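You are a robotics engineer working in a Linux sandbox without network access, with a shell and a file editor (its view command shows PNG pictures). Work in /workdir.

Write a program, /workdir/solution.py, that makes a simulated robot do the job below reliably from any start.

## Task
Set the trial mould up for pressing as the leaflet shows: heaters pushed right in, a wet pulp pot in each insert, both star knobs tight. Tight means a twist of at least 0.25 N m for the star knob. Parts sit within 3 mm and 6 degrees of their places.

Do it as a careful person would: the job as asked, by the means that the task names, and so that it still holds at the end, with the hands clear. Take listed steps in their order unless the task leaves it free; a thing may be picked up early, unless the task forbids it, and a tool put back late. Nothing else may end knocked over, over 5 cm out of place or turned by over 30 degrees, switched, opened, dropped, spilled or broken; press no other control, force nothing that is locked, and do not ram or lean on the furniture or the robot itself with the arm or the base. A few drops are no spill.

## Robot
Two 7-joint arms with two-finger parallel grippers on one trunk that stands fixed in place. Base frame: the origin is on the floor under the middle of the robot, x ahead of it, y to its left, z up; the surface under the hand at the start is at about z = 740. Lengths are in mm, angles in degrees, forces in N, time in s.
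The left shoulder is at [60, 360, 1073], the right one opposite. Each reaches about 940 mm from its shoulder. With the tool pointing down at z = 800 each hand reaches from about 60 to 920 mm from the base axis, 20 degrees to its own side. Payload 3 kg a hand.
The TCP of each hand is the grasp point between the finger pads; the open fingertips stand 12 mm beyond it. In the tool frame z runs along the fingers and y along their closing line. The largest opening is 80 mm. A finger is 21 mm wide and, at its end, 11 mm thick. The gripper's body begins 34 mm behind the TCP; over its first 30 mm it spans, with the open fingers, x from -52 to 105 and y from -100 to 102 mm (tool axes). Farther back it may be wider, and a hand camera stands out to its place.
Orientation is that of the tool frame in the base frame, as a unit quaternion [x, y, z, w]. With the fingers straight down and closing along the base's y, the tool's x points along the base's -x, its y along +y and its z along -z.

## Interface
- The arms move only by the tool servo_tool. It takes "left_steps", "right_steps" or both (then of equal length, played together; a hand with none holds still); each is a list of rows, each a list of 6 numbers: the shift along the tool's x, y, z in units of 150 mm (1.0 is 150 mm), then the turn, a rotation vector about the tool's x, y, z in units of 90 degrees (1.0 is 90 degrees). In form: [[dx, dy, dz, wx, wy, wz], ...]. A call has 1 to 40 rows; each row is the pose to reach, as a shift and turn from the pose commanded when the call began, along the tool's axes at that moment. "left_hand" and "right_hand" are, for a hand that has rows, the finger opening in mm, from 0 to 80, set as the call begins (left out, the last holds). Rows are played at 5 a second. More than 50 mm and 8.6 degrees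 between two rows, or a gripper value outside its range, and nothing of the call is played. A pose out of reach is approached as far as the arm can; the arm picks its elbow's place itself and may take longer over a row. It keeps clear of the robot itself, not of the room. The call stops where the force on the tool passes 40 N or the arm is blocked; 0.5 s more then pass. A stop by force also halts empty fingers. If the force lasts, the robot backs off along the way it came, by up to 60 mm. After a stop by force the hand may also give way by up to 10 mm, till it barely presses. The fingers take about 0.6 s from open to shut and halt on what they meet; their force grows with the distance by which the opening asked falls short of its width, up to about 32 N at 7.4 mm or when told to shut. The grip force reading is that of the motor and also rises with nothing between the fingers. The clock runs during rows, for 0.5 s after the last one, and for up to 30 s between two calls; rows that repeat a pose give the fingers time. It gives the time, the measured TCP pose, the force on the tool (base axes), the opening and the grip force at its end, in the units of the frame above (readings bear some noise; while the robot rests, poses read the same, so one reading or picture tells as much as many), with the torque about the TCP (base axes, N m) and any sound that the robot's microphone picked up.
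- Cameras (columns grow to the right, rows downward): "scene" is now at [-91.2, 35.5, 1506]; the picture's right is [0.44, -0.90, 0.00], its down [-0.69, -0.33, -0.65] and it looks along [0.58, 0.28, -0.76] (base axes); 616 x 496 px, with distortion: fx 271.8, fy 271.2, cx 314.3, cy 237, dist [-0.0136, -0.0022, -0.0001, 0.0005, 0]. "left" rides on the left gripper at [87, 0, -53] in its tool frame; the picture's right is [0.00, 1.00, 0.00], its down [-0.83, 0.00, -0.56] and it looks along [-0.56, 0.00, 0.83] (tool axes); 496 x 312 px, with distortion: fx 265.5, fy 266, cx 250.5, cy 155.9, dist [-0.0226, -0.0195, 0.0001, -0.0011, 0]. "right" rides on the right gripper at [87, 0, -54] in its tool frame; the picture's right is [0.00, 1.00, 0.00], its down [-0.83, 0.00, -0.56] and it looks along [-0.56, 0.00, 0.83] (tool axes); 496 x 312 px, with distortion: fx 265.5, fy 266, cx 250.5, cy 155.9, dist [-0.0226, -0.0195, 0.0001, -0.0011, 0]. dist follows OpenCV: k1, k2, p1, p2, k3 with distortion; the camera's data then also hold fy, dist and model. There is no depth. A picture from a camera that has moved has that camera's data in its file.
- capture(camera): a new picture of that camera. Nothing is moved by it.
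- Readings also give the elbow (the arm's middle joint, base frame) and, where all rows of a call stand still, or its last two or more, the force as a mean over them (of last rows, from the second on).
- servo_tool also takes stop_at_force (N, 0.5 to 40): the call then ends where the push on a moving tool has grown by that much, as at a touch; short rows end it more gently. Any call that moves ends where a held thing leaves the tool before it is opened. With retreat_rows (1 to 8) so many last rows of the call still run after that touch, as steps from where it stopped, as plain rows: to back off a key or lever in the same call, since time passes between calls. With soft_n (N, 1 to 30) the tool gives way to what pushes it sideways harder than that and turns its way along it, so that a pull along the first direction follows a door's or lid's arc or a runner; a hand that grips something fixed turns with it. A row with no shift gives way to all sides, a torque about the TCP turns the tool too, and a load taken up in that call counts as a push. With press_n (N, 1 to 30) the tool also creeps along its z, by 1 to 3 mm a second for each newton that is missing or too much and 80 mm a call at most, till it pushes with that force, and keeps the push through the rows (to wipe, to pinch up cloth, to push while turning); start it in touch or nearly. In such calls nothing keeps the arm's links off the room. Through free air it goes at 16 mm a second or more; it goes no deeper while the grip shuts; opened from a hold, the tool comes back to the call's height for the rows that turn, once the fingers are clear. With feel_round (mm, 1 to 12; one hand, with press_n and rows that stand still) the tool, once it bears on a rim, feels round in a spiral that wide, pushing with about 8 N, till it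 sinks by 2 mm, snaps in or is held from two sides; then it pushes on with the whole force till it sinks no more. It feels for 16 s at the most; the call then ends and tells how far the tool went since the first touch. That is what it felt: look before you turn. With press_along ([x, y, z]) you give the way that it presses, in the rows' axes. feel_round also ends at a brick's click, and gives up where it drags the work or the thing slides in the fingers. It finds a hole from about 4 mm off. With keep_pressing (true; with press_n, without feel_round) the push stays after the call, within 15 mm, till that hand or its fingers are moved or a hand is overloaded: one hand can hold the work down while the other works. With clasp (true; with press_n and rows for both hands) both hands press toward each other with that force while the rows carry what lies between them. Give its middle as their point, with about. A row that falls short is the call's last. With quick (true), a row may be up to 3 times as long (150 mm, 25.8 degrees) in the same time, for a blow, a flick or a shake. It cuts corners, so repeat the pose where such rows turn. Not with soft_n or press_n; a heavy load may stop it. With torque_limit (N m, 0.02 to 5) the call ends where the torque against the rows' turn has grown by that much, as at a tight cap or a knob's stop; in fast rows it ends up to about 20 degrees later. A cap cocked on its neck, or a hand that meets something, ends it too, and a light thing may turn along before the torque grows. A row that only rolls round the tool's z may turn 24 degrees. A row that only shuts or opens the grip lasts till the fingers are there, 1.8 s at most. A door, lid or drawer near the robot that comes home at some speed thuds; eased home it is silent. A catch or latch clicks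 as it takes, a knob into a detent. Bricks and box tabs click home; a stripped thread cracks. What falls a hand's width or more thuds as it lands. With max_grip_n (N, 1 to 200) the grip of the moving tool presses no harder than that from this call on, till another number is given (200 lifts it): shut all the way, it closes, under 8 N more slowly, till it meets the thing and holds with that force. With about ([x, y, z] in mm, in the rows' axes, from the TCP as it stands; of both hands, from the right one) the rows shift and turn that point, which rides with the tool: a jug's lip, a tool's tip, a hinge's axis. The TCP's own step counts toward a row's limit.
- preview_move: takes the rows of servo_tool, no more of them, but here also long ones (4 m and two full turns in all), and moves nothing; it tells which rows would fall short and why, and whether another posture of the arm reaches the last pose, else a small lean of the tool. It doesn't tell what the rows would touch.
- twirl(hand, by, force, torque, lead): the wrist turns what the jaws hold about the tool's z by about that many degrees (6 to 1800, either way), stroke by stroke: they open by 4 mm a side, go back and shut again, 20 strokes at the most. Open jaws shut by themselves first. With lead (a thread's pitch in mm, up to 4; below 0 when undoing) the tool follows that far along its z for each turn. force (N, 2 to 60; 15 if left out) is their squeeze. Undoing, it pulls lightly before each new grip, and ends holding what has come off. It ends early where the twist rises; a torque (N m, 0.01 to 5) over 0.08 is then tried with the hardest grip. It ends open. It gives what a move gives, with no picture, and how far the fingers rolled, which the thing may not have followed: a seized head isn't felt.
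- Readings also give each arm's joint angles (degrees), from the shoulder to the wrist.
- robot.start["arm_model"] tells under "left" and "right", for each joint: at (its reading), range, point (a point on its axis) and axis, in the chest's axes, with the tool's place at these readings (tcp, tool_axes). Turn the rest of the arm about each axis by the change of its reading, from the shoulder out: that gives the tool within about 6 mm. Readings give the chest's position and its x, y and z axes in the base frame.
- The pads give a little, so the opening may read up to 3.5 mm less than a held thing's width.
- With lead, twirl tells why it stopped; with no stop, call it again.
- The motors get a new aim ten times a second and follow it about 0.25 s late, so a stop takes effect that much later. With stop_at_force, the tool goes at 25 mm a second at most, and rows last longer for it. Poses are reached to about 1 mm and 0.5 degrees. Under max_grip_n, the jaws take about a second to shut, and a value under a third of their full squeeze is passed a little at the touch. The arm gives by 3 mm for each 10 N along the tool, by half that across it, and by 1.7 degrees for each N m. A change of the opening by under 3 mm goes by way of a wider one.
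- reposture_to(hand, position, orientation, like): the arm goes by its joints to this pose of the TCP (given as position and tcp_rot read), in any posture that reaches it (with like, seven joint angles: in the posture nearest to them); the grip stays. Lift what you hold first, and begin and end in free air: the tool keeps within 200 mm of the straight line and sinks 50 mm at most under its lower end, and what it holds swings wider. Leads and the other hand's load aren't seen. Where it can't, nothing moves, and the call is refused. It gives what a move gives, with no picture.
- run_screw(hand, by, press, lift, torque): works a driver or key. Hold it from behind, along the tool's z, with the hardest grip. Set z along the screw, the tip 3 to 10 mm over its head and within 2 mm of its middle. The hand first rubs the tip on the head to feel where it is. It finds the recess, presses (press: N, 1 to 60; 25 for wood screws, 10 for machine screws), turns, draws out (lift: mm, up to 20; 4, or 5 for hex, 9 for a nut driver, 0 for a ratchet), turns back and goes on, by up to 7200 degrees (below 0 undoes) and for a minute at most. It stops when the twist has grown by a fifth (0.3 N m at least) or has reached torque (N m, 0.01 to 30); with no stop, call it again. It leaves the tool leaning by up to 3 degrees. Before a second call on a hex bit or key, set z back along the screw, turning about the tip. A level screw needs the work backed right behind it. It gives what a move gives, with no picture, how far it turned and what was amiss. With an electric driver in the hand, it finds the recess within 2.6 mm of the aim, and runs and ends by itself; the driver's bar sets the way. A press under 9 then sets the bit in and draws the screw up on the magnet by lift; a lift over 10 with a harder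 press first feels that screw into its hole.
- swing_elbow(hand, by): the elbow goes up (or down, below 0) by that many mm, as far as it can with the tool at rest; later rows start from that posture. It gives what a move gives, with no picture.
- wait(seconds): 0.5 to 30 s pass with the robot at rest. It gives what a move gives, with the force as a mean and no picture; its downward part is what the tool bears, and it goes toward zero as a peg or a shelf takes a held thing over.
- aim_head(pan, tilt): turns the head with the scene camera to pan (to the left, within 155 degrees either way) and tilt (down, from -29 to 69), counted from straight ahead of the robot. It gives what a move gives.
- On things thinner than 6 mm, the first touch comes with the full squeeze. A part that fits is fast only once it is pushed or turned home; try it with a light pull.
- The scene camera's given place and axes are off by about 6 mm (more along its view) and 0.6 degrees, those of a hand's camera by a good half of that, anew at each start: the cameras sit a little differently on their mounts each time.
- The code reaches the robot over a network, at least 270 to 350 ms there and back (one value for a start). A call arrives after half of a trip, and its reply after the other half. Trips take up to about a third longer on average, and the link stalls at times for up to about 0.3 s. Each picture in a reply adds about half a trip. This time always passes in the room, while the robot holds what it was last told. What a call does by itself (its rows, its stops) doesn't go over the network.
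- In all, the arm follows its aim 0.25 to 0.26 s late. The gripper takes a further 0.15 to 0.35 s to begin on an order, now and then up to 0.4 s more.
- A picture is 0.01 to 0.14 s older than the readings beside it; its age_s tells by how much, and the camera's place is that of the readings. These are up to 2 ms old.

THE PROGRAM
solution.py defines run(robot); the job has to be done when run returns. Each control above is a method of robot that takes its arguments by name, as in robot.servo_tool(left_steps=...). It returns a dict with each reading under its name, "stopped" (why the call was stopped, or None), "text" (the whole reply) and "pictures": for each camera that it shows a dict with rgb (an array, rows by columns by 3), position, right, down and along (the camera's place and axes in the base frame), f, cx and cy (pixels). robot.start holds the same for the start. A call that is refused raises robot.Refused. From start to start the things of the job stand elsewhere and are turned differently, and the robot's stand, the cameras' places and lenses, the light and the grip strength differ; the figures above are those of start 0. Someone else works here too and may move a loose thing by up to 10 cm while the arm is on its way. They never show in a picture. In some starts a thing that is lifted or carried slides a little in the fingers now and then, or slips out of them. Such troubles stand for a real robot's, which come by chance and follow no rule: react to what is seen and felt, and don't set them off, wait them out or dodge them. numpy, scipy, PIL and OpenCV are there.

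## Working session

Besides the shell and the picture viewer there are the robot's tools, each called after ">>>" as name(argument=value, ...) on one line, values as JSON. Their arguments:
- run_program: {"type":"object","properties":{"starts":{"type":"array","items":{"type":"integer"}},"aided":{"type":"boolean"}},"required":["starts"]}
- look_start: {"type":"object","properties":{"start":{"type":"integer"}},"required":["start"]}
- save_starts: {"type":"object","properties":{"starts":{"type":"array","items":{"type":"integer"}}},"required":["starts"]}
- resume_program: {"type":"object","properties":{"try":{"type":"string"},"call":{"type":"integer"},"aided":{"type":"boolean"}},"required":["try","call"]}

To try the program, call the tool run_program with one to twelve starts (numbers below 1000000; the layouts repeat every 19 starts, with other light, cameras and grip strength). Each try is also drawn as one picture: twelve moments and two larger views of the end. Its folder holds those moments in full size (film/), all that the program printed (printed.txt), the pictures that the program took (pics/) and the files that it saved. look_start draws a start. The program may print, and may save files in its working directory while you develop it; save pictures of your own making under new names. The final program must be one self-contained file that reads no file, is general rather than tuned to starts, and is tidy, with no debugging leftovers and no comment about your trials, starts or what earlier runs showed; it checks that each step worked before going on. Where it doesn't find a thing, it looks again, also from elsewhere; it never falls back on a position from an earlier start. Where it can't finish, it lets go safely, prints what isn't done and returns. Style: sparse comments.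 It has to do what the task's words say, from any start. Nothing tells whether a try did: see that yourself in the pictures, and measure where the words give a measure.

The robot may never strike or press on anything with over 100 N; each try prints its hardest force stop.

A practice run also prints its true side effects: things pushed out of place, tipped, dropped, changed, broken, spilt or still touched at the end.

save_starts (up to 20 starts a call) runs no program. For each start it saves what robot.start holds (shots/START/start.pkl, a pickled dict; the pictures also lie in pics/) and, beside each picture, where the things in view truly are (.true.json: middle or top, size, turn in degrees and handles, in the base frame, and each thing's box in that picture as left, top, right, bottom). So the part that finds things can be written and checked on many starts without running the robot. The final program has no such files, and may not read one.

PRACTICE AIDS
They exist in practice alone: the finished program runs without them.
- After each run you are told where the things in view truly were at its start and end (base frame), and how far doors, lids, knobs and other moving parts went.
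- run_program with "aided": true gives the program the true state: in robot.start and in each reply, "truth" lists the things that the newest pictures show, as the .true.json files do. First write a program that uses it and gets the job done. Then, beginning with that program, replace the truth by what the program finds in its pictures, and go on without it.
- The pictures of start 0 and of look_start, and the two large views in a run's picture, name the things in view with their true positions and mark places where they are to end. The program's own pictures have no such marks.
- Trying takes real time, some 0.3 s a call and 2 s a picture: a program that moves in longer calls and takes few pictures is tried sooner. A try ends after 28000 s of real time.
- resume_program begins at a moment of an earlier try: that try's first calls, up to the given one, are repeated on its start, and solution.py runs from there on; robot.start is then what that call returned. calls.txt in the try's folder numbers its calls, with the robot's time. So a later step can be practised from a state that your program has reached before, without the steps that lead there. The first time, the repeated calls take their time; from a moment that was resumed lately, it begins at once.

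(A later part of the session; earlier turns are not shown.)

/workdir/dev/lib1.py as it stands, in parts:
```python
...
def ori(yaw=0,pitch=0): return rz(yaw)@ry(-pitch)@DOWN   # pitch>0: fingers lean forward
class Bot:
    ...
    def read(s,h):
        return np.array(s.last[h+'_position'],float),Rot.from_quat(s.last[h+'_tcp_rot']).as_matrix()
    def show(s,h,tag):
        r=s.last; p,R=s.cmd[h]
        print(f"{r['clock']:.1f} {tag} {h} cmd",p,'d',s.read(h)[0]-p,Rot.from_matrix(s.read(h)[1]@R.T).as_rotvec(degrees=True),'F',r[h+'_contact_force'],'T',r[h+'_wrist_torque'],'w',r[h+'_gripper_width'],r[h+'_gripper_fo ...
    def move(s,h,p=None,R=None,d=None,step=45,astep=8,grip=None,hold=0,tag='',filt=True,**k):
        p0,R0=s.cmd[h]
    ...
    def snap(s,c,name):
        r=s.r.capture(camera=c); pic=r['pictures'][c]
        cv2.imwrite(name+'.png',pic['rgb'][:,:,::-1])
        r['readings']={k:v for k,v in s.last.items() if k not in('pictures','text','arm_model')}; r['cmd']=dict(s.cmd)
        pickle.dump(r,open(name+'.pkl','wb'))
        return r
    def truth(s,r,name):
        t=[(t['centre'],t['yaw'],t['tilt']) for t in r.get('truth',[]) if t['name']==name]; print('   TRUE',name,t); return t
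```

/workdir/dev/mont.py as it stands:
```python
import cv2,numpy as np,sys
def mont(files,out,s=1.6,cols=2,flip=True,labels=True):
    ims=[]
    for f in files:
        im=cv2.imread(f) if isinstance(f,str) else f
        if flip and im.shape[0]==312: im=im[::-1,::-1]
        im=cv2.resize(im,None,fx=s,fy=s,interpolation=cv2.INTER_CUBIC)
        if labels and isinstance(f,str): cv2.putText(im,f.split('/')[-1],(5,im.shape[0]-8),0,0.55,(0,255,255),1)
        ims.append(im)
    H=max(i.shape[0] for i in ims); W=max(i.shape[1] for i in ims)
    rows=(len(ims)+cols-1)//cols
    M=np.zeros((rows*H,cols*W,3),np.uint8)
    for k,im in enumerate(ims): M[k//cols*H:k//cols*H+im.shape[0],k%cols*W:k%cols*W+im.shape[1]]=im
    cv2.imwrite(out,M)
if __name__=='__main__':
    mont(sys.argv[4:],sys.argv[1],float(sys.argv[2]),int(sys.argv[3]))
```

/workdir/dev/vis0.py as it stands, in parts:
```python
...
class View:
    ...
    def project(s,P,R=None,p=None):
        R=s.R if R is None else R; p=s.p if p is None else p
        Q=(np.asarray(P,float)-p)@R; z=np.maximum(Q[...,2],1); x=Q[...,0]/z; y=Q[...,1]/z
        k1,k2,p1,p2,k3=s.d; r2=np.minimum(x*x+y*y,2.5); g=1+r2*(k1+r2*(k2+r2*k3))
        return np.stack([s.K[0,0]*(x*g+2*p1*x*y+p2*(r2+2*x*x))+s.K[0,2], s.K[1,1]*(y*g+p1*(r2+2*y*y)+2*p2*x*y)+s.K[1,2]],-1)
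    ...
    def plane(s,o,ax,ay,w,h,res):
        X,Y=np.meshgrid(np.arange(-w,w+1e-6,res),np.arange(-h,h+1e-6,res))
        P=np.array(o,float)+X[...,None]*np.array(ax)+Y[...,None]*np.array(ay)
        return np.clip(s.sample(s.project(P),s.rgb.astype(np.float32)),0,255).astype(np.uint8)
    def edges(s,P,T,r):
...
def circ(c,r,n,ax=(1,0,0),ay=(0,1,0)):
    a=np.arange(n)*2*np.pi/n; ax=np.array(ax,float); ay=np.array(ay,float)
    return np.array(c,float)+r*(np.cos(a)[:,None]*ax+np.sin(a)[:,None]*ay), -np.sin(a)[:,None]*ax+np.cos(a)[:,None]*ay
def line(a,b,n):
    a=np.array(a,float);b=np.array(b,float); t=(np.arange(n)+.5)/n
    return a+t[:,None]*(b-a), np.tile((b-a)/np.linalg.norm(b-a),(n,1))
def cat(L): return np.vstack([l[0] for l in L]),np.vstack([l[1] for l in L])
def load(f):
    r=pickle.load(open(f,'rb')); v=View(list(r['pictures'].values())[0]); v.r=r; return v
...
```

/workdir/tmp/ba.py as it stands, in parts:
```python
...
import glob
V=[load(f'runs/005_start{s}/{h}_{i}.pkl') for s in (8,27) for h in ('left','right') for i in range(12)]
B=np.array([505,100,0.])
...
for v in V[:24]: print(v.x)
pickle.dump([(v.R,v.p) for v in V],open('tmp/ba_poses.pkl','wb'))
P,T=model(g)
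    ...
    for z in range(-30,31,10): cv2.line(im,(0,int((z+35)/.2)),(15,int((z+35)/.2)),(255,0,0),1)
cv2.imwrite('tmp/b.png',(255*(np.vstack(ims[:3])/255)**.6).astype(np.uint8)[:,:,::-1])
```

```bash
cd /workdir; cut -c1-170 runs/006_start8/printed.txt | head -26; cat > tmp/trk.py <<'E'
import sys; sys.path.insert(0,'dev')
from vis0 import *
V=[load(f'runs/006_start8/left_{i}.pkl') for i in range(23)]
B=np.array([505,100,0.])
def model(g):
    a,b,z,rp,pitch,sx,sy,rs,hx,hy,rh,zs=g
    L=[line((a,-b,z),(a,b,z),30),line((-a,-b,z),(-a,b,z),30),line((-a,b,z),(a,b,z),14),line((-a,-b,z),(a,-b,z),14)]
    L+=[circ((0,k*pitch,z),rp,30) for k in(-1,0,1)]+[circ((i*sx,j*sy,zs),rs,10) for i in(-1,1) for j in(-1,1)]+[circ((hx,hy,z),rh,10)]
    P,T=cat(L); return P+B,T
g=np.array([48.2,125.9,794,26.3,62,35.9,112.5,4.9,-37.8,-31,4.05,795.1])
P,T=model(g)
def pose(v,x): return Rot.from_rotvec(x[3:],degrees=True).as_matrix()@v.R0, v.p0+x[:3]
for v in V:
    v.R0=v.R.copy(); v.p0=v.p.copy(); v.x=np.zeros(6)
    for r in (6,5,4,3,2,1.5,1.5):
        m,n,ok=v.edges(P,T,r)
        f=lambda x: np.r_[((v.project(P[ok],*pose(v,x))-m[ok])*n[ok]).sum(1),x/[5,5,5,.5,.5,.5]]
        v.x=least_squares(f,v.x,loss='cauchy',f_scale=r/4).x; v.R,v.p=pose(v,v.x)
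    p,R=v.r['cmd']['left']; v.cp,v.cR=p,R
    v.he=np.r_[R.T@(v.p-p),Rot.from_matrix(R.T@v.R).as_rotvec(degrees=True)]
    v.given=np.r_[R.T@(v.p0-p),Rot.from_matrix(R.T@v.R0).as_rotvec(degrees=True)]
# solve hand-eye + offset
def res(x,VV):
    Rc=Rot.from_rotvec(x[3:6],degrees=True).as_matrix(); Ro=Rot.from_rotvec(x[9:12],degrees=True).as_matrix(); o=[]
    for v in VV:
        R=Ro@v.cR; cp=v.cp+x[6:9]+R@x[:3]; cR=R@Rc
        Bc=np.array([505,100,794.])
        o.append(np.r_[cp+cR@v.R.T@(Bc-v.p)-Bc, 3*Rot.from_matrix(cR@v.R.T).as_rotvec(degrees=True)])
    return np.array(o)
x=least_squares(lambda x:res(x,V[:13]).ravel(),np.r_[87,0,-54,-26.8,-26.8,87,np.zeros(6)]).x
print(x); print(res(x,V)/[1,1,1,3,3,3])
print(np.array([v.given for v in V]))
E
python3 tmp/trk.py; cd runs/006_start8; python3 ../../dev/mont.py ../../tmp/a.png 1.8 2 fing_0.png fing_1.png left_12.png left_20.png
```

```text
1.4  right cmd [ 450. -500. 1080.] d [ 0.2  0.7 -0.8] [ 0.2 -0.1  0.1] F [-0.2, -0.6, 0.3] T [0.01, 0.04, 0.04] w 80.0 0.1  
3.6  left cmd [545.8 100.  996.9] d [-1.   0.4 -1.2] [-0.1 -0.   0.1] F [0.4, 0.2, -0.1] T [-0.01, -0.03, -0.01] w 80.2 0.1  
5.8  left cmd [546.1 100.  916.9] d [-0.1 -1.5 -0.1] [-0.1 -0.   0.1] F [0.5, 0.3, 0.4] T [-0.02, 0.04, 0.0] w 80.2 0.1  
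8.6  left cmd [468.1 100.  918.2] d [-1.4 -0.8 -0.7] [0.  0.  0.2] F [1.1, -0.5, 0.4] T [-0.01, -0.02, 0.0] w 80.2 0.0  
10.8  left cmd [428.6 100.  910.8] d [-1.5 -1.3 -0.3] [-0.1  0.2 -0. ] F [0.4, 0.3, 0.5] T [-0.01, 0.0, -0.03] w 80.2 0.0  
13.8  left cmd [475.  130.  926.5] d [-2.  -0.5 -0.4] [0.  0.  0.1] F [-0.6, -0.9, 0.4] T [-0.03, 0.0, 0.02] w 80.2 0.1  
16.8  left cmd [505.  148.1 934.7] d [-1.7 -1.2 -0.4] [-0.2 -0.2  0.2] F [-0.4, 0.2, -0.5] T [0.02, -0.02, 0.0] w 80.2 0.0  
19.6  left cmd [505.   59.  936.9] d [-1.5 -0.3 -0.3] [ 0.1 -0.1  0.1] F [0.5, -0.6, -0.4] T [0.01, -0.01, -0.05] w 80.2 0.1  
22.8  left cmd [520.7 115.7 940.9] d [-2.4  0.2  0.1] [ 0.1 -0.3  0.3] F [0.4, -0.7, -0.3] T [0.0, 0.0, 0.0] w 80.2 0.0  
25.5  left cmd [526.9 103.9 940.9] d [-0.2 -0.5  0.7] [0.  0.2 0. ] F [0.5, 0.0, 0.9] T [0.03, 0.0, 0.0] w 80.2 0.0  
29.5  left cmd [505.  122.3 940.9] d [-1.9  0.2  0.5] [-0.2 -0.3  0.2] F [-0.5, -1.0, -0.2] T [0.01, -0.01, 0.02] w 80.2 0.0  
33.6  left cmd [482.7 100.  940.9] d [-0.7  0.1 -0.4] [ 0.  -0.   0.2] F [0.8, -0.1, -0.6] T [0.02, 0.01, -0.01] w 80.2 0.1  
36.4  left cmd [488.   85.7 940.9] d [-1.9  0.3  0.3] [-0.3  0.   0.2] F [0.1, 1.0, 0.6] T [-0.01, 0.01, -0.02] w 80.2 0.0  
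39.4  left cmd [470. 100. 900.] d [-1.1 -0.5 -0.6] [-0.1 -0.1 -0.1] F [1.2, 0.5, -0.1] T [0.02, -0.01, 0.02] w 80.2 0.1  
41.0  left cmd [471. 100. 900.] d [-2.4 -0.1  0.1] [-0.1 -0.1  0. ] F [1.0, 0.2, 0.5] T [-0.01, -0.03, -0.01] w 80.2 0.2  
42.6  left cmd [471. 101. 900.] d [-0.8 -0.9 -0.2] [-0.1 -0.1  0. ] F [-0.4, -0.4, 0.5] T [0.08, 0.01, 0.03] w 80.2 0.0  
44.2  left cmd [471. 101. 901.] d [-1.6  0.2 -0.5] [-0.1 -0.1  0. ] F [-0.4, 0.0, -0.4] T [-0.02, -0.01, -0.03] w 80.2 0.1  
45.7  left cmd [469. 101. 901.] d [-1.8 -1.1 -0.3] [-0.1 -0.1  0. ] F [0.2, -0.5, 0.4] T [-0.01, -0.01, -0.02] w 80.2 0.0  
47.4  left cmd [469.  99. 901.] d [-1.6 -0.9 -0.7] [-0.1 -0.1  0. ] F [0.3, 0.1, 0.0] T [0.0, -0.01, -0.01] w 80.2 0.1  
49.0  left cmd [469.  99. 899.] d [-0.9 -0.8 -0.4] [-0.1 -0.1  0. ] F [0.2, 0.0, -0.3] T [-0.02, 0.0, 0.01] w 80.2 0.3  
51.6  left cmd [470. 131. 830.] d [-0.8  0.3 -0.5] [0. 0. 0.] F [0.7, -0.3, 0.0] T [-0.05, -0.01, 0.03] w 0.0 21.4  
55.3 touch top left cmd [470. 131. 790.] d [-1.8 -0.2 13.5] [0. 0. 0.] F [1.0, 0.5, -0.4] T [-0.01, -0.01, 0.02] w 0.0 21.2 stopped in row 12 (left hand): the force on th
56.7 wait left cmd [468.2 130.8 803.5] d [ 0.2 -0.1  0. ] [0. 0. 0.] F [0.3, 0.0, 0.2] T [0.03, -0.01, 0.02] w 0.0 21.0  
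58.7 zero left cmd [468.2 130.8 803.5] d [ 0.2 -0.1  0. ] [0. 0. 0.] F [-1.0, 0.2, 0.1] T [0.0, -0.03, 0.01] w 0.0 21.1  
60.7  left cmd [468.2 130.8 833.5] d [ 0.3 -0.1  0.2] [ 0.  -0.1  0. ] F [-0.2, -0.2, 0.0] T [0.03, 0.0, -0.02] w 0.0 21.2  
62.5  left cmd [400. 131. 830.] d [ 0.5 -0.5  0.6] [ 0.  -0.1  0. ] F [0.4, 0.3, 0.4] T [-0.03, 0.03, 0.0] w 0.0 21.2  
[ 88.07  -0.76 -52.91 -26.57 -26.59  87.37  -1.27  -0.4    1.84  -0.08  -0.06   0.16]
[[-0.18 -0.73  2.26  0.17  0.18 -0.04]
 [-0.27  0.19 -0.79  0.08  0.08 -0.03]
 [ 0.15  0.52 -0.06 -0.13 -0.11 -0.12]
 [-0.17 -0.16  0.07 -0.06 -0.1   0.12]
 [ 0.31  0.04  0.02  0.19  0.04  0.01]
 [ 0.27  0.46  0.63  0.19  0.1  -0.04]
 [ 0.05 -0.48 -0.37 -0.03  0.01 -0.05]
 [-0.83 -0.62 -0.6  -0.21  0.32 -0.05]
 [ 0.85  0.07 -0.66 -0.17 -0.37  0.12]
 [-0.57  0.08 -0.26  0.1   0.11 -0.03]
 [-0.04 -0.29  0.5   0.   -0.18 -0.05]
 [ 0.42  0.37 -0.39  0.13 -0.13  0.02]
 [-0.01  0.53 -0.36 -0.03 -0.05  0.04]
 [ 0.    0.18 -0.34  0.04  0.    0.03]
 [ 0.17  0.23 -0.41  0.04  0.06  0.07]
 [ 0.15  0.46 -0.82 -0.12  0.12 -0.01]
 [-0.01  0.74 -0.89 -0.07  0.2  -0.01]
 [-0.31  0.04 -0.8  -0.02  0.08  0.  ]
 [-0.34 -0.12 -0.79  0.   -0.09  0.03]
 [ 0.43  0.13 -2.52 -0.06 -0.01  0.1 ]
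 [-1.53  0.66 -3.62 -0.08 -0.32  0.02]
 [-1.5   0.62 -3.64 -0.07 -0.32  0.04]
 [-1.37  0.79 -2.81 -0.03 -0.03  0.11]]
[[ 87.38   1.9  -52.91 -26.69 -26.87  86.97]
 [ 88.22   1.2  -54.35 -26.7  -26.82  86.98]
 [ 89.34  -0.3  -52.98 -26.75 -26.74  86.81]
 [ 88.25  -0.7  -54.05 -26.72 -26.64  87.02]
 [ 89.17  -0.14 -54.12 -26.94 -26.83  86.96]
 [ 87.88  -3.1  -54.36 -27.09 -26.64  86.97]
 [ 88.33  -3.1  -54.52 -26.67 -26.79  86.89]
 [ 85.8   -3.25 -54.43 -26.76 -26.38  86.93]
 [ 85.8   -0.85 -55.45 -26.83 -26.87  87.08]
 [ 87.57  -0.9  -54.12 -26.99 -26.53  86.92]
 [ 87.03   0.   -53.91 -26.77 -26.79  86.89]
 [ 86.98   0.77 -55.34 -26.54 -26.69  86.94]
 [ 86.5    0.5  -53.4  -26.79 -26.98  87.05]
 [ 87.7    0.3  -54.1  -26.88 -26.87  87.02]
 [ 87.2    0.8  -54.   -26.82 -26.83  86.9 ]
 [ 87.9    0.5  -54.8  -26.83 -26.93  86.95]
 [ 88.     0.3  -53.3  -26.84 -26.92  86.93]
 [ 87.7    0.8  -54.2  -26.93 -26.85  87.05]
 [ 86.5    0.8  -54.6  -26.79 -26.92  86.97]
 [ 88.4    1.2  -53.5  -26.91 -26.76  87.02]
 [ 86.3   -0.4  -53.9  -26.87 -26.82  86.99]
 [ 86.3   -0.4  -53.9  -26.87 -26.82  86.99]
 [ 86.     0.1  -53.6  -26.9  -26.64  86.97]]
```

View /workdir/tmp/a.png

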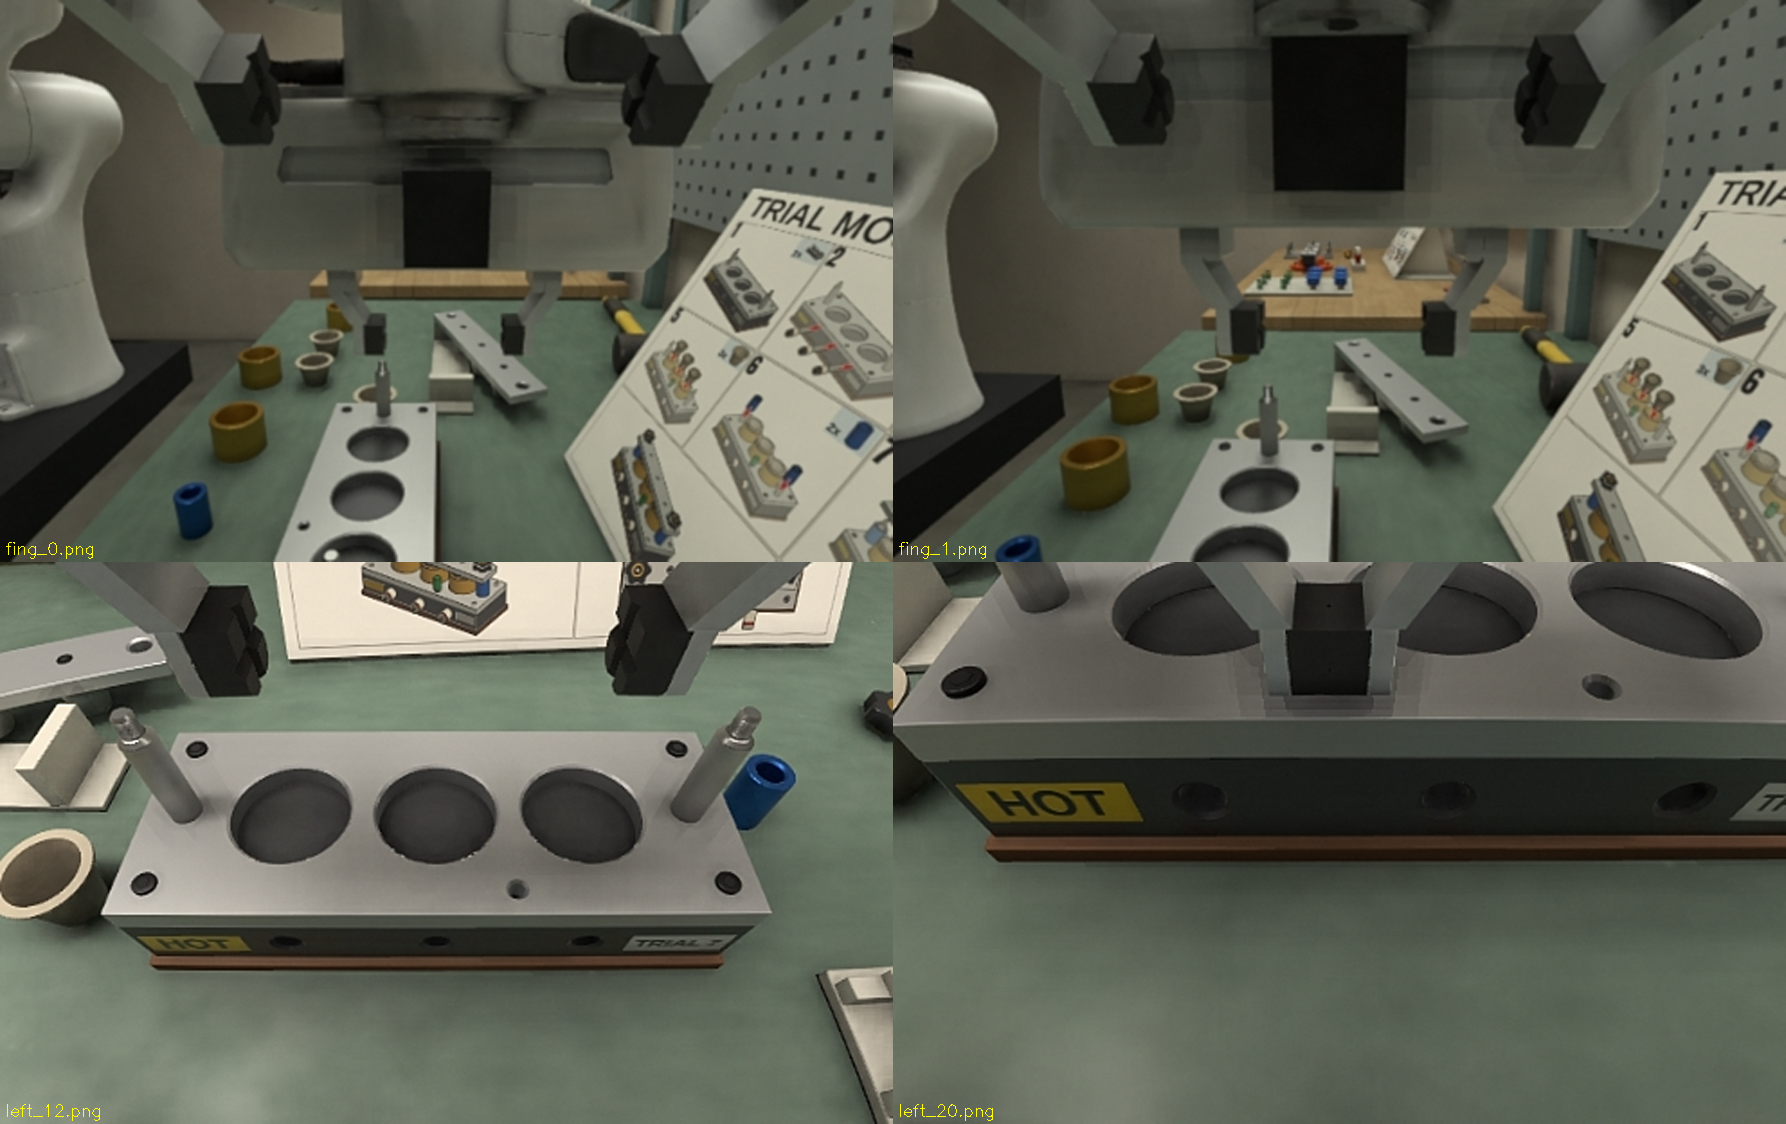

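```bash
cd /workdir; cat > tmp/trk2.py <<'E'
exec(open('tmp/trk.py').read().split('# solve hand-eye')[0])
Bc=np.array([505,100,794.])
def res(x,VV):
    Rc=Rot.from_rotvec(x[3:6],degrees=True).as_matrix(); Ro=Rot.from_rotvec(x[9:12],degrees=True).as_matrix(); o=[]
    for v in VV:
        R=Ro@v.cR; cp=v.cp+x[6:9]+R@x[:3]; cR=R@Rc
        o.append(np.r_[cp+cR@v.R.T@(Bc-v.p)*x[12]-Bc, 3*Rot.from_matrix(cR@v.R.T).as_rotvec(degrees=True)])
    return np.array(o)
VV=V[:13]+V[19:20]
x=least_squares(lambda x:res(x,VV).ravel(),np.r_[87,0,-54,-26.8,-26.8,87,np.zeros(6),1]).x
print(x,x[12]); print(res(x,V)/[1,1,1,3,3,3])
E
python3 tmp/trk2.py
```

```text
[ 91.54  -0.73 -57.62 -26.58 -26.6   87.39  -1.2   -0.39   2.01  -0.08  -0.04   0.17   1.03] 1.025422160559089
[[-0.26 -0.72  0.78  0.16  0.18 -0.04]
 [-0.35  0.23 -0.31  0.07  0.09 -0.03]
 [-0.04  0.58  0.29 -0.13 -0.1  -0.12]
 [-0.2  -0.11  0.18 -0.06 -0.1   0.12]
 [ 0.32  0.16  0.16  0.19  0.05  0.  ]
 [ 0.36  0.46  0.59  0.18  0.11 -0.05]
 [ 0.12 -0.34 -0.4  -0.05  0.04 -0.06]
 [-0.77 -0.61 -0.67 -0.22  0.35 -0.05]
 [ 0.94  0.08 -0.73 -0.18 -0.34  0.11]
 [-0.52  0.12 -0.32  0.09  0.13 -0.04]
 [-0.   -0.25  0.44 -0.   -0.18 -0.06]
 [ 0.45  0.41 -0.46  0.13 -0.12  0.02]
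 [-0.25  0.59  0.45 -0.03 -0.05  0.03]
 [-0.26  0.23  0.47  0.05  0.01  0.02]
 [-0.09  0.26  0.39  0.04  0.07  0.06]
 [-0.12  0.49 -0.06 -0.12  0.12 -0.02]
 [-0.23  0.78 -0.13 -0.07  0.21 -0.02]
 [-0.53  0.11 -0.03 -0.02  0.08 -0.  ]
 [-0.57 -0.05  0.02  0.   -0.08  0.03]
 [ 0.2  -0.61  0.01 -0.06 -0.    0.09]
 [-1.75 -0.06 -0.44 -0.08 -0.31  0.01]
 [-1.73 -0.1  -0.46 -0.07 -0.31  0.04]
 [-1.6   0.08 -0.38 -0.03 -0.03  0.11]]
```

```bash
cd /workdir; cat > tmp/ba2.py <<'E'
import sys; sys.path.insert(0,'dev')
from vis0 import *
V=[load(f'runs/005_start{s}/{h}_{i}.pkl') for s in (8,27) for h in ('left','right') for i in range(12)]
for v,(R,p) in zip(V,pickle.load(open('tmp/ba_poses.pkl','rb'))):
    Bc=np.array([505,100,793.74]); v.R=R; v.p=np.array([505,100,791])+(p-Bc)*64/62.31; v.K0=v.K.copy()
B=np.array([505,100,0.])
names='a b rp sx sy rs hx hy rh zs pa pb pz zl zt py ptz fs l1 l2 lz0 lz1'.split()
g0=np.array([49.8,130,27.1,37,116,5,-39,-32,4.1,792.1,54,132,744,779,737,110,847,1,81.6,126.3,754,771.])
z=791;pitch=64
def model(g,v):
    a,b,rp,sx,sy,rs,hx,hy,rh,zs,pa,pb,pz,zl,zt,py,ptz,fs,l1,l2,lz0,lz1=g
    L=[line((a,-b,z),(a,b,z),30),line((-a,-b,z),(-a,b,z),30),line((-a,b,z),(a,b,z),14),line((-a,-b,z),(a,-b,z),14)]
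    L+=[circ((0,k*pitch,z),rp,30) for k in(-1,0,1)]+[circ((i*sx,j*sy,zs),rs,10) for i in(-1,1) for j in(-1,1)]+[circ((hx,hy,z),rh,10)]
    c=v.c
    if c[0]<-90:
        L+=[line((-a,-b,zl),(-a,b,zl),20)]
        for s in(-1,1): L+=[line((-a,s*l1,lz0),(-a,s*l2,lz0),6),line((-a,s*l1,lz1),(-a,s*l2,lz1),6),line((-a,s*l1,lz0),(-a,s*l1,lz1),3),line((-a,s*l2,lz0),(-a,s*l2,lz1),3)]
    P,T=cat(L); return P+B,T
g=g0.copy(); N=len(g)
for v in V: v.R0=v.R.copy(); v.p0=v.p.copy(); v.x=np.zeros(6); v.c=v.p-B
def pose(v,x): return Rot.from_rotvec(x[3:],degrees=True).as_matrix()@v.R0, v.p0+x[:3]
for r in (2,2,1.5,1.5,1.5,1.5):
        H=np.zeros((N,N)); bb=np.zeros(N); keep=[]
        for v in V:
            m,n,ok=v.edges(*model(g,v),r)
            def f(x,g):
                v.K=v.K0.copy(); v.K[0,0]*=g[17]; v.K[1,1]*=g[17]
                return ((v.project(model(g,v)[0][ok],*pose(v,x))-m[ok])*n[ok]).sum(1)
            e=f(v.x,g); w=1/(1+(e/(r/4))**2)/0.5**2
            Jx=np.array([(f(v.x+d*1e-3,g)-e)/1e-3 for d in np.eye(6)]).T; Jg=np.array([(f(v.x,g+d*1e-3)-e)/1e-3 for d in np.eye(N)]).T
            f(v.x,g)
            A=Jx.T@(w[:,None]*Jx); C=Jx.T@(w[:,None]*Jg); ex=Jx.T@(w*e)
            Ai=np.linalg.inv(A); H+=Jg.T@(w[:,None]*Jg)-C.T@Ai@C; bb+=Jg.T@(w*e)-C.T@Ai@ex; keep.append((Ai,C,ex))
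        dg=-np.linalg.solve(H+1e-3*np.eye(N),bb); g=g+dg
        for v,(Ai,C,ex) in zip(V,keep): v.x=v.x-Ai@(ex+C@dg); v.R,v.p=pose(v,v.x); v.K=v.K0.copy(); v.K[0,0]*=g[17]; v.K[1,1]*=g[17]
print(dict(zip(names,np.round(g,3).tolist())))
pickle.dump([(v.R,v.p,v.K) for v in V],open('tmp/ba_poses2.pkl','wb'))
def grid(im,w,h,res):
    im=(255*(im/255)**.7).astype(np.uint8)
    for y in range(-int(w//10*10),int(w)+1,10): cv2.line(im,(int((y+w)/res),0),(int((y+w)/res),10 if y else 25),(255,0,0),1)
    for zz in range(-int(h//10*10),int(h)+1,10): cv2.line(im,(0,int((zz+h)/res)),(15 if zz else 30,int((zz+h)/res)),(255,0,0),1)
    return im
ims=[grid(V[i].plane((505-54,100,750),(0,-1,0),(0,0,-1),140,20,0.2),140,20,.2) for i in(3,2)]
ims+=[grid(V[i].plane((505-49.8,100,765),(0,-1,0),(0,0,-1),140,20,0.2),140,20,.2) for i in(3,2)]
ims+=[grid(V[i].plane((505,100,820),(0,-1,0),(0,0,-1),140,35,0.2),140,35,.2) for i in(3,)]
cv2.imwrite('tmp/b.png',np.vstack(ims)[:,:,::-1])
E
python3 tmp/ba2.py
```

```text
{'a': 49.796, 'b': 129.885, 'rp': 27.102, 'sx': 37.035, 'sy': 116.086, 'rs': 5.032, 'hx': -38.967, 'hy': -32.042, 'rh': 4.185, 'zs': 792.125, 'pa': 54.0, 'pb': 132.0, 'pz': 744.0, 'zl': 779.079, 'zt': 737.0, 'py': 110.0, 'ptz': 847.0, 'fs': 1.004, 'l1': 82.279, 'l2': 126.752, 'lz0': 754.235, 'lz1': 770.622}
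```

View /workdir/tmp/b.png

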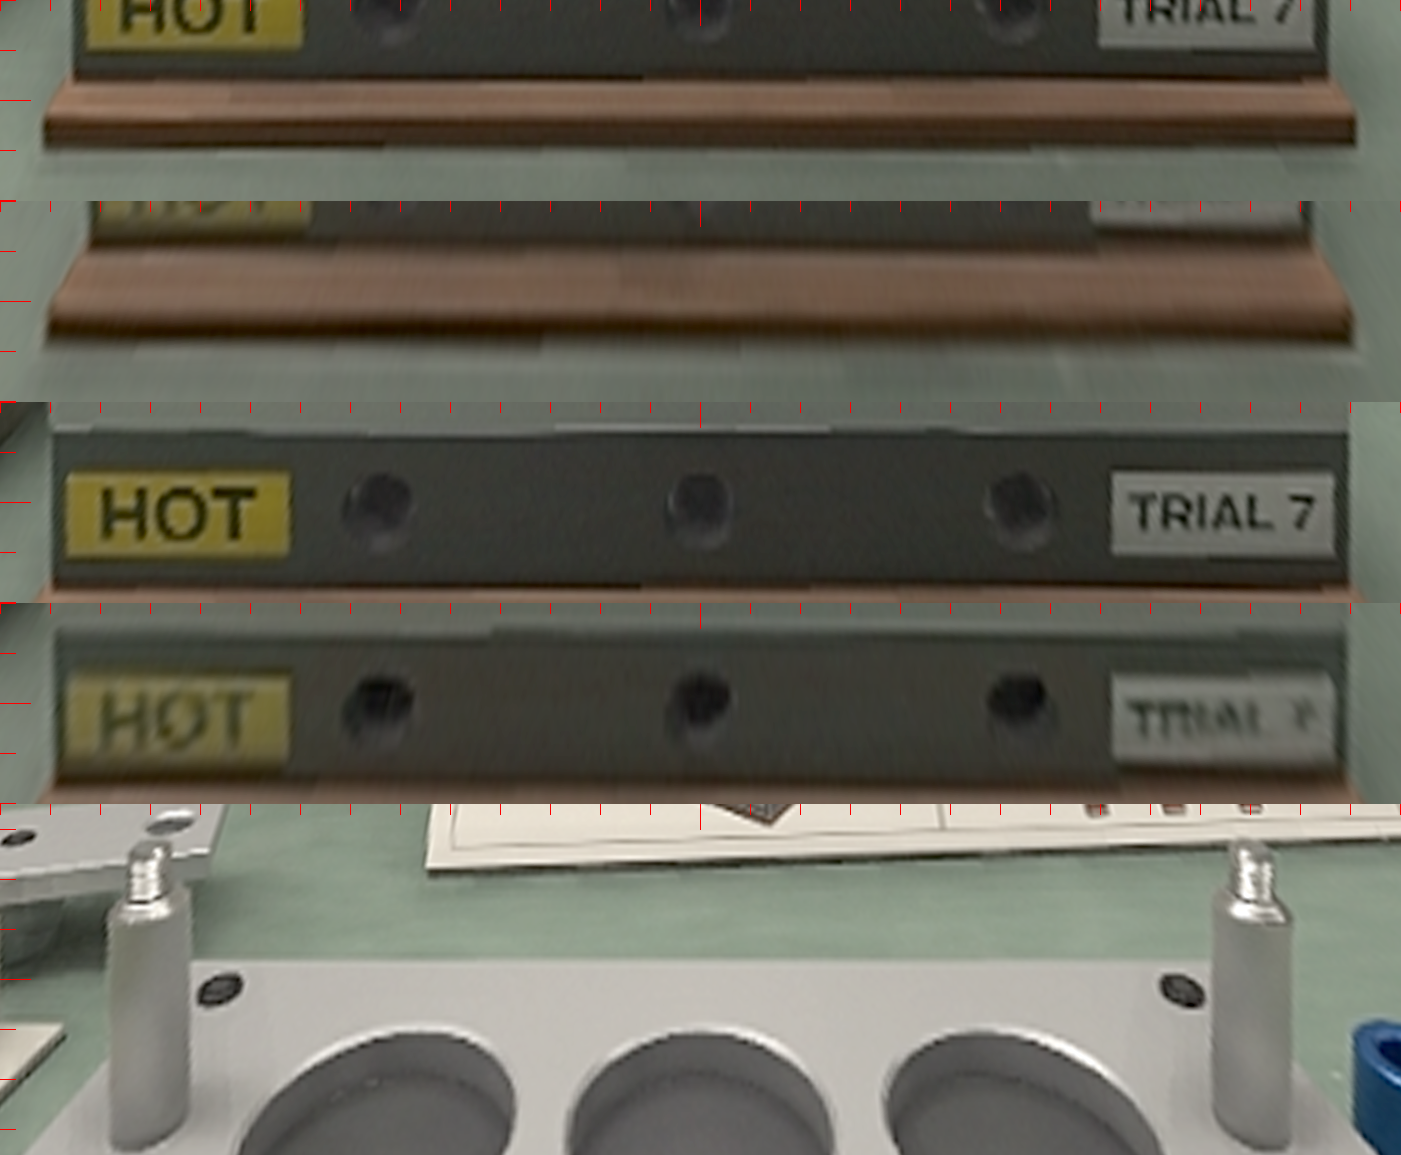

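```bash
cd /workdir; cat > tmp/ba3.py <<'E'
import sys; sys.path.insert(0,'dev')
from vis0 import *
for s in range(0,19,4):
    d=pickle.load(open(f'shots/{s}/start.pkl','rb')); print([(p['f'],p['fy'],p['cx'],p['cy'],p['dist'][:2].tolist()) for p in d['pictures'].values()])
V=[load(f'runs/005_start{s}/{h}_{i}.pkl') for s in (8,27) for h in ('left','right') for i in range(12)]
B=np.array([505,100,0.]); z=790;a=49.9;b=129.9
def model(front):
    L=[line((a,-b,z),(a,b,z),30),line((-a,-b,z),(-a,b,z),30),line((-a,b,z),(a,b,z),14),line((-a,-b,z),(a,-b,z),14)]
    L+=[circ((0,k*64,z),27.1,30) for k in(-1,0,1)]+[circ((i*37,j*116,z+1.1),5,10) for i in(-1,1) for j in(-1,1)]+[circ((-39,-32,z),4.2,10)]
    if front:
        L+=[line((-a,-b,778),(-a,b,778),20)]
        l1,l2,lz0,lz1=82.3,126.7,753.2,769.6
        for s in(-1,1): L+=[line((-a,s*l1,lz0),(-a,s*l2,lz0),6),line((-a,s*l1,lz1),(-a,s*l2,lz1),6),line((-a,s*l1,lz0),(-a,s*l1,lz1),3),line((-a,s*l2,lz0),(-a,s*l2,lz1),3)]
    P,T=cat(L); return P+B,T
PS=pickle.load(open('tmp/ba_poses2.pkl','rb'))
for gi in range(4):
  for free in (0,1):
    G=V[gi*12:gi*12+12]
    for v,(R,p,K) in zip(G,PS[gi*12:]):
        if not hasattr(v,'Rg'): v.Rg,v.pg,v.K0,v.d0=v.R,v.p,v.K.copy(),v.d.copy()
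        v.R=v.R0=R; v.p=v.p0=p-[0,0,1]; v.x=np.zeros(6); v.K=v.K0.copy(); v.m=model(p[0]<415)
    def pose(v,x): return Rot.from_rotvec(x[3:],degrees=True).as_matrix()@v.R0, v.p0+x[:3]
    g=np.zeros(5); N=5
    for r in (2,1.5,1.5,1.5):
        H=np.zeros((N,N)); bb=np.zeros(N); keep=[]; E=[]
        for v in G:
            m,n,ok=v.edges(*v.m,r)
            def f(x,g):
                v.K=v.K0+np.array([[g[0],0,g[2]],[0,g[1],g[3]],[0,0,0]]); v.d=v.d0+[g[4]/100,0,0,0,0]
                return ((v.project(v.m[0][ok],*pose(v,x))-m[ok])*n[ok]).sum(1)
            e=f(v.x,g); w=1/(1+(e/(r/4))**2)/0.5**2; E+=list(e)
            Jx=np.array([(f(v.x+d*1e-3,g)-e)/1e-3 for d in np.eye(6)]).T; Jg=np.array([(f(v.x,g+d*1e-3)-e)/1e-3 for d in np.eye(N)]).T
            f(v.x,g)
            A=Jx.T@(w[:,None]*Jx); C=Jx.T@(w[:,None]*Jg); ex=Jx.T@(w*e)
            Ai=np.linalg.inv(A); H+=Jg.T@(w[:,None]*Jg)-C.T@Ai@C; bb+=Jg.T@(w*e)-C.T@Ai@ex; keep.append((Ai,C,ex))
        dg=-np.linalg.solve(H+1e-3*np.eye(N),bb)*free; g=g+dg
        for v,(Ai,C,ex) in zip(G,keep):
            v.x=v.x-Ai@(ex+C@dg); v.R,v.p=pose(v,v.x); v.K=v.K0+np.array([[g[0],0,g[2]],[0,g[1],g[3]],[0,0,0]]); v.d=v.d0+[g[4]/100,0,0,0,0]
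    D=np.array([np.r_[v.Rg.T@(v.p-v.pg),Rot.from_matrix(v.Rg.T@v.R).as_rotvec(degrees=True)] for v in G])
    print(gi,g,'mad',np.median(np.abs(E)).round(3),'median',np.median(D,0),'std',D.std(0))
E
python3 tmp/ba3.py
```

```text
[(271.8, 271.2, 314.3, 237.0, [-0.0136, -0.0022]), (265.5, 266.0, 250.5, 155.9, [-0.0226, -0.0195]), (265.5, 266.0, 250.5, 155.9, [-0.0226, -0.0195])]
[(261.2, 260.5, 314.3, 237.0, [-0.0136, -0.0022]), (265.5, 266.0, 250.5, 155.9, [-0.0226, -0.0195]), (265.5, 266.0, 250.5, 155.9, [-0.0226, -0.0195])]
[(315.6, 314.8, 314.3, 237.0, [-0.0136, -0.0022]), (265.5, 266.0, 250.5, 155.9, [-0.0226, -0.0195]), (265.5, 266.0, 250.5, 155.9, [-0.0226, -0.0195])]
[(259.3, 258.7, 314.3, 237.0, [-0.0136, -0.0022]), (265.5, 266.0, 250.5, 155.9, [-0.0226, -0.0195]), (265.5, 266.0, 250.5, 155.9, [-0.0226, -0.0195])]
[(270.1, 269.5, 314.3, 237.0, [-0.0136, -0.0022]), (265.5, 266.0, 250.5, 155.9, [-0.0226, -0.0195]), (265.5, 266.0, 250.5, 155.9, [-0.0226, -0.0195])]
0 [0. 0. 0. 0. 0.] mad 0.206 median [-1.62 -2.3  -4.85  0.22 -0.1   0.19] std [1.01 1.55 0.68 0.17 0.14 0.06]
0 [ 0.6   0.55 -0.06 -0.59  0.53] mad 0.206 median [-1.69 -2.54 -5.76  0.27 -0.11  0.2 ] std [0.96 1.36 0.7  0.13 0.12 0.06]
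1 [0. 0. 0. 0. 0.] mad 0.164 median [ 2.02  0.27 -5.17 -0.14  0.06 -0.17] std [0.81 1.02 0.49 0.13 0.13 0.09]
1 [-0.63 -0.74 -0.66 -0.2   0.39] mad 0.165 median [ 1.7   0.65 -4.86 -0.07  0.03 -0.17] std [0.88 0.89 0.48 0.12 0.12 0.08]
2 [0. 0. 0. 0. 0.] mad 0.188 median [-1.04 -3.42 -0.24 -0.03  0.08 -0.43] std [1.07 1.77 0.8  0.14 0.1  0.06]
2 [ 0.03 -0.04  0.25 -0.31  0.57] mad 0.189 median [-0.92 -3.5  -0.53  0.04  0.12 -0.43] std [1.05 1.72 0.84 0.13 0.1  0.06]
3 [0. 0. 0. 0. 0.] mad 0.157 median [-1.05 -2.63 -1.55  0.07  0.06  0.22] std [0.73 0.81 0.92 0.1  0.1  0.07]
3 [-0.84 -0.97 -0.63 -0.1   0.4 ] mad 0.157 median [-1.33 -2.31 -1.1   0.13  0.04  0.21] std [0.81 0.8  0.86 0.1  0.09 0.07]
```

```bash
cd /workdir; python3 - <<'E'
s=open('dev/lib1.py').read()
s=s.replace("r['stopped'] or '',[l for l in r['text'].split('\\n') if not l.startswith(('left','right','chest','head','clock'))] or '')","[l[:150] for l in r['text'].split('\\n') if not l.startswith(('left_','right_','chest','head','clock','left joints','right joints'))] or '')")
open('dev/lib1.py','w').write(s)
E
cat > dev/ex5.py <<'E'
def V(*a): return np.array(a,float)
def run(robot):
    b=Bot(robot); X,Y=505,100
    def see(h,name,what): b.truth(b.snap(h,name),what)
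    b.move('left',[450,500,1000],ori())
    h='right'
    b.move(h,[400,-200,950],ori()); b.move(h,[400,-100,900]); b.move(h,[400,0,900]); b.move(h,[400,60,900])
    # sleeve aside
    b.move(h,[360,118,820],grip=45); b.move(h,[360,118,766],hold=1); b.move(h,grip=0,hold=4,tag='grip sleeve'); b.move(h,[360,118,800],hold=1); see(h,'sleeve_held','stop sleeve')
    b.move(h,[340,-20,800]); b.move(h,[340,-20,770]); b.move(h,[340,-20,760],step=2,stop_at_force=3); b.move(h,grip=45,hold=3); b.move(h,d=V(0,0,60))
    for k,(hx,hy) in enumerate(((395,-108),(396,-166),(397,-224))):
        y=Y+64*(1-k)
        c=V(hx-35,hy-0.6,764)
        b.move(h,c+[0,0,60],ori(1),grip=36); b.move(h,c,hold=1); b.move(h,grip=0,hold=4,tag='grip heater'); b.move(h,c+[0,0,60],hold=1); see(h,f'heater_held{k}','cartridge heater')
        b.move(h,[X-50-83-5,y,824],ori()); b.move(h,[X-50-83-5,y,762],hold=2); see(h,f'heater_front{k}','cartridge heater')
        for x in (X-50-83+6,X-50-83+30,X-50-83+60,X-50-83+68,X-50-83+75):
            r=b.move(h,[x,y,762],step=4,stop_at_force=12,tag='in',hold=2)
            if r['stopped']: break
        see(h,f'heater_in{k}','cartridge heater')
        b.move(h,d=V(8,0,0),step=1,stop_at_force=25,tag='push'); see(h,f'heater_push{k}','cartridge heater')
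        b.move(h,grip=36,hold=3); b.move(h,d=V(-40,0,0)); see(h,f'heater_rel{k}','cartridge heater')
        b.move(h,d=V(-5,0,0),grip=0,hold=3); b.move(h,d=V(40,0,0),step=3,stop_at_force=25,tag='push2'); see(h,f'heater_push2{k}','cartridge heater')
        b.move(h,d=V(-20,0,0)); b.move(h,d=V(0,0,70))
    c=V(482,-229,768)
    b.move(h,c+[0,0,70],grip=36); b.move(h,c,hold=1); b.move(h,grip=0,hold=4,tag='grip sensor'); b.move(h,c+[0,0,80],hold=1); see(h,'sensor_held','heat sensor')
    b.move(h,[X-39,Y-32,848]); b.move(h,[X-39,Y-32,823],hold=2); see(h,'sensor_above','heat sensor')
    b.move(h,[X-39,Y-32,800],step=2,stop_at_force=6,tag='sensor in'); see(h,'sensor_in','heat sensor')
    b.move(h,d=V(0,0,-10),step=1,stop_at_force=20,tag='sensor push'); see(h,'sensor_push','heat sensor')
    b.move(h,grip=36,hold=3); b.move(h,d=V(0,0,60)); see(h,'sensor_done','heat sensor')
    b.move(h,[450,-300,950])
E
cat dev/lib1.py dev/ex5.py > solution.py
```

```text
(no output)
```

>>> run_program(starts=[8], aided=true)

```text
start 8: the program ran to its end; ended at 156 s after 97 calls; force stops 0; side effects: none; picture: runs/007_start8/film.png
truly, at the start (base frame, mm): cartridge heater middle [395.0, -108.0, 764.0], turned -89.0 degrees; cavity insert middle [354.0, 228.0, 760.0], turned 20.0 degrees; wet pulp pot middle [486.0, 283.0, 756.0], turned 177.0 degrees; cartridge heater middle [396.0, -166.0, 764.0], turned -89.0 degrees; cavity insert middle [324.0, 374.0, 760.0], turned 86.0 degrees; wet pulp pot middle [396.0, 370.0, 756.0], turned -96.0 degrees; cartridge heater middle [397.0, -224.0, 764.0], turned -89.0 degrees; cavity insert middle [393.0, 568.0, 760.0], turned -122.0 degrees; wet pulp pot middle [393.0, 453.0, 756.0], turned -107.0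 degrees; heat sensor middle [482.0, -229.0, 759.0], turned -40.0 degrees; punch plate middle [615.0, 397.0, 763.0], turned -70.0 degrees; stop sleeve middle [543.0, -74.0, 758.0], turned -59.0 degrees; stop sleeve middle [360.0, 118.0, 758.0], turned -41.0 degrees; star knob middle [533.0, -320.0, 749.0], turned -107.0 degrees; star knob middle [620.0, -208.0, 749.0], turned 94.0 degrees; mould leaflet middle [790.0, 6.0, 873.0], turned -86.0 degrees
truly, at the end (base frame, mm): cartridge heater middle [477.0, 164.0, 764.0], turned -90.0 degrees; cavity insert middle [354.0, 228.0, 760.0], turned 20.0 degrees; wet pulp pot middle [486.0, 283.0, 756.0], turned 177.0 degrees; cartridge heater middle [407.0, 100.0, 751.0], turned -90.0 degrees; cavity insert middle [324.0, 374.0, 760.0], turned 86.0 degrees; wet pulp pot middle [396.0, 370.0, 756.0], turned -96.0 degrees; cartridge heater middle [477.0, 36.0, 764.0], turned -90.0 degrees; cavity insert middle [393.0, 568.0, 760.0], turned -122.0 degrees; wet pulp pot middle [393.0, 453.0, 756.0], turned -107.0 degrees; heat sensor middle [467.0, 68.0, 800.0], turned -40.0 degrees; punch plate middle [615.0, 397.0, 763.0], turned -70.0 degrees; stop sleeve middle [543.0, -74.0, 758.0], turned -59.0 degrees; stop sleeve middle [341.0, -19.0, 758.0], turned -42.0 degrees; star knob middle [533.0, -320.0, 749.0], turned -107.0 degrees; star knob middle [620.0, -208.0, 749.0], turned 94.0 degrees; white sensor block middle [395.0, -310.0, 749.0], turned -90.0 degrees
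 ["stopped in row 13 (right hand): the force on the tool changed by as much as was asked; the commanded pose now lies on the row's line, as far along as "]
   TRUE cartridge heater [([477.0, 164.0, 764.0], -90.0, 90), ([407.0, 100.0, 751.0], -90.0, 93), ([477.0, 36.0, 764.0], -90.0, 90)]
127.4  right cmd [398.3  36.3 762.4] d [ 0.1 -0.7 -1. ] [ 0.   0.1 -0.2] F [0.2, -0.4, 0.4] T [0.0, 0.0, 0.03] w 0.0 21.1 
128.6  right cmd [398.4  36.  831.9] d [-0.2 -0.4 -0.4] [ 0.   0.1 -0.2] F [0.6, -0.2, -0.2] T [0.02, 0.06, -0.03] w 0.0 20.9 
130.8  right cmd [ 482. -229.  838.] d [1.3 0.9 0.2] [0.3 0.1 0.1] F [-0.2, 0.4, -0.4] T [-0.01, 0.01, -0.01] w 36.1 0.0 
132.3  right cmd [ 482. -229.  768.] d [-0.1 -1.7  0.5] [0.1 0.  0. ] F [0.3, -1.0, 1.0] T [0.01, 0.01, 0.03] w 36.1 0.0 
134.7 grip sensor right cmd [ 482.  -229.3  768.1] d [-0.1 -1.1  0. ] [0.1 0.  0. ] F [0.5, 0.2, 0.5] T [0.04, 0.0, 0.04] w 13.7 26.6 
136.2  right cmd [ 482. -229.  848.] d [-0.2  2.1 -1.7] [0.1 0.  0. ] F [0.5, 1.0, 0.2] T [0.01, -0.02, -0.02] w 13.7 26.8 
   TRUE heat sensor [([482.0, -228.0, 839.0], -40.0, 1)]
139.8  right cmd [466.  68. 848.] d [-0.4 -1.3 -0.1] [0.1 0.  0. ] F [0.3, 0.2, 0.1] T [-0.02, 0.02, 0.04] w 13.7 27.2 
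141.4  right cmd [466.  68. 823.] d [ 1.1  0.1 -1.2] [0.1 0.  0. ] F [-0.5, -0.1, -0.4] T [-0.03, 0.04, 0.01] w 13.7 26.8 
   TRUE heat sensor [([468.0, 68.0, 815.0], -40.0, 0)]
144.9 sensor in right cmd [466.  68. 800.] d [ 0.9 -0.8  8.4] [0.1 0.  0. ] F [-1.0, -0.3, 0.4] T [0.01, -0.01, -0.04] w 13.7 27.2 ["stopped in row 10 (right hand): the force on the tool changed by as much as was asked; the commanded pose now lies on the row's line, as far along as "]
   TRUE heat sensor [([467.0, 68.0, 800.0], -40.0, 0)]
148.3 sensor push right cmd [466.9  67.2 798.4] d [0.1 0.2 9.9] [0.1 0.  0. ] F [0.2, 0.0, 0.9] T [0.0, -0.01, 0.01] w 13.6 27.0 ["stopped in row 10 (right hand): the force on the tool changed by as much as was asked; the commanded pose now lies on the row's line, as far along as "]
   TRUE heat sensor [([467.0, 68.0, 800.0], -40.0, 0)]
151.7  right cmd [467.   67.4 808.3] d [0. 0. 0.] [0.1 0.  0. ] F [-0.8, 0.0, -0.1] T [0.03, -0.02, 0.02] w 36.0 0.1 
153.0  right cmd [467.   67.4 868.3] d [-0.6  0.9 -0.9] [ 0.1 -0.1  0. ] F [0.7, -0.8, -0.2] T [-0.02, 0.02, -0.01] w 36.0 0.0 
   TRUE heat sensor [([467.0, 68.0, 800.0], -40.0, 0)]
156.3  right cmd [ 450. -300.  950.] d [-1.2 -1.8  0.9] [ 0.2 -0.1  0. ] F [0.2, 0.3, 0.3] T [0.05, 0.0, 0.0] w 36.0 0.0
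```

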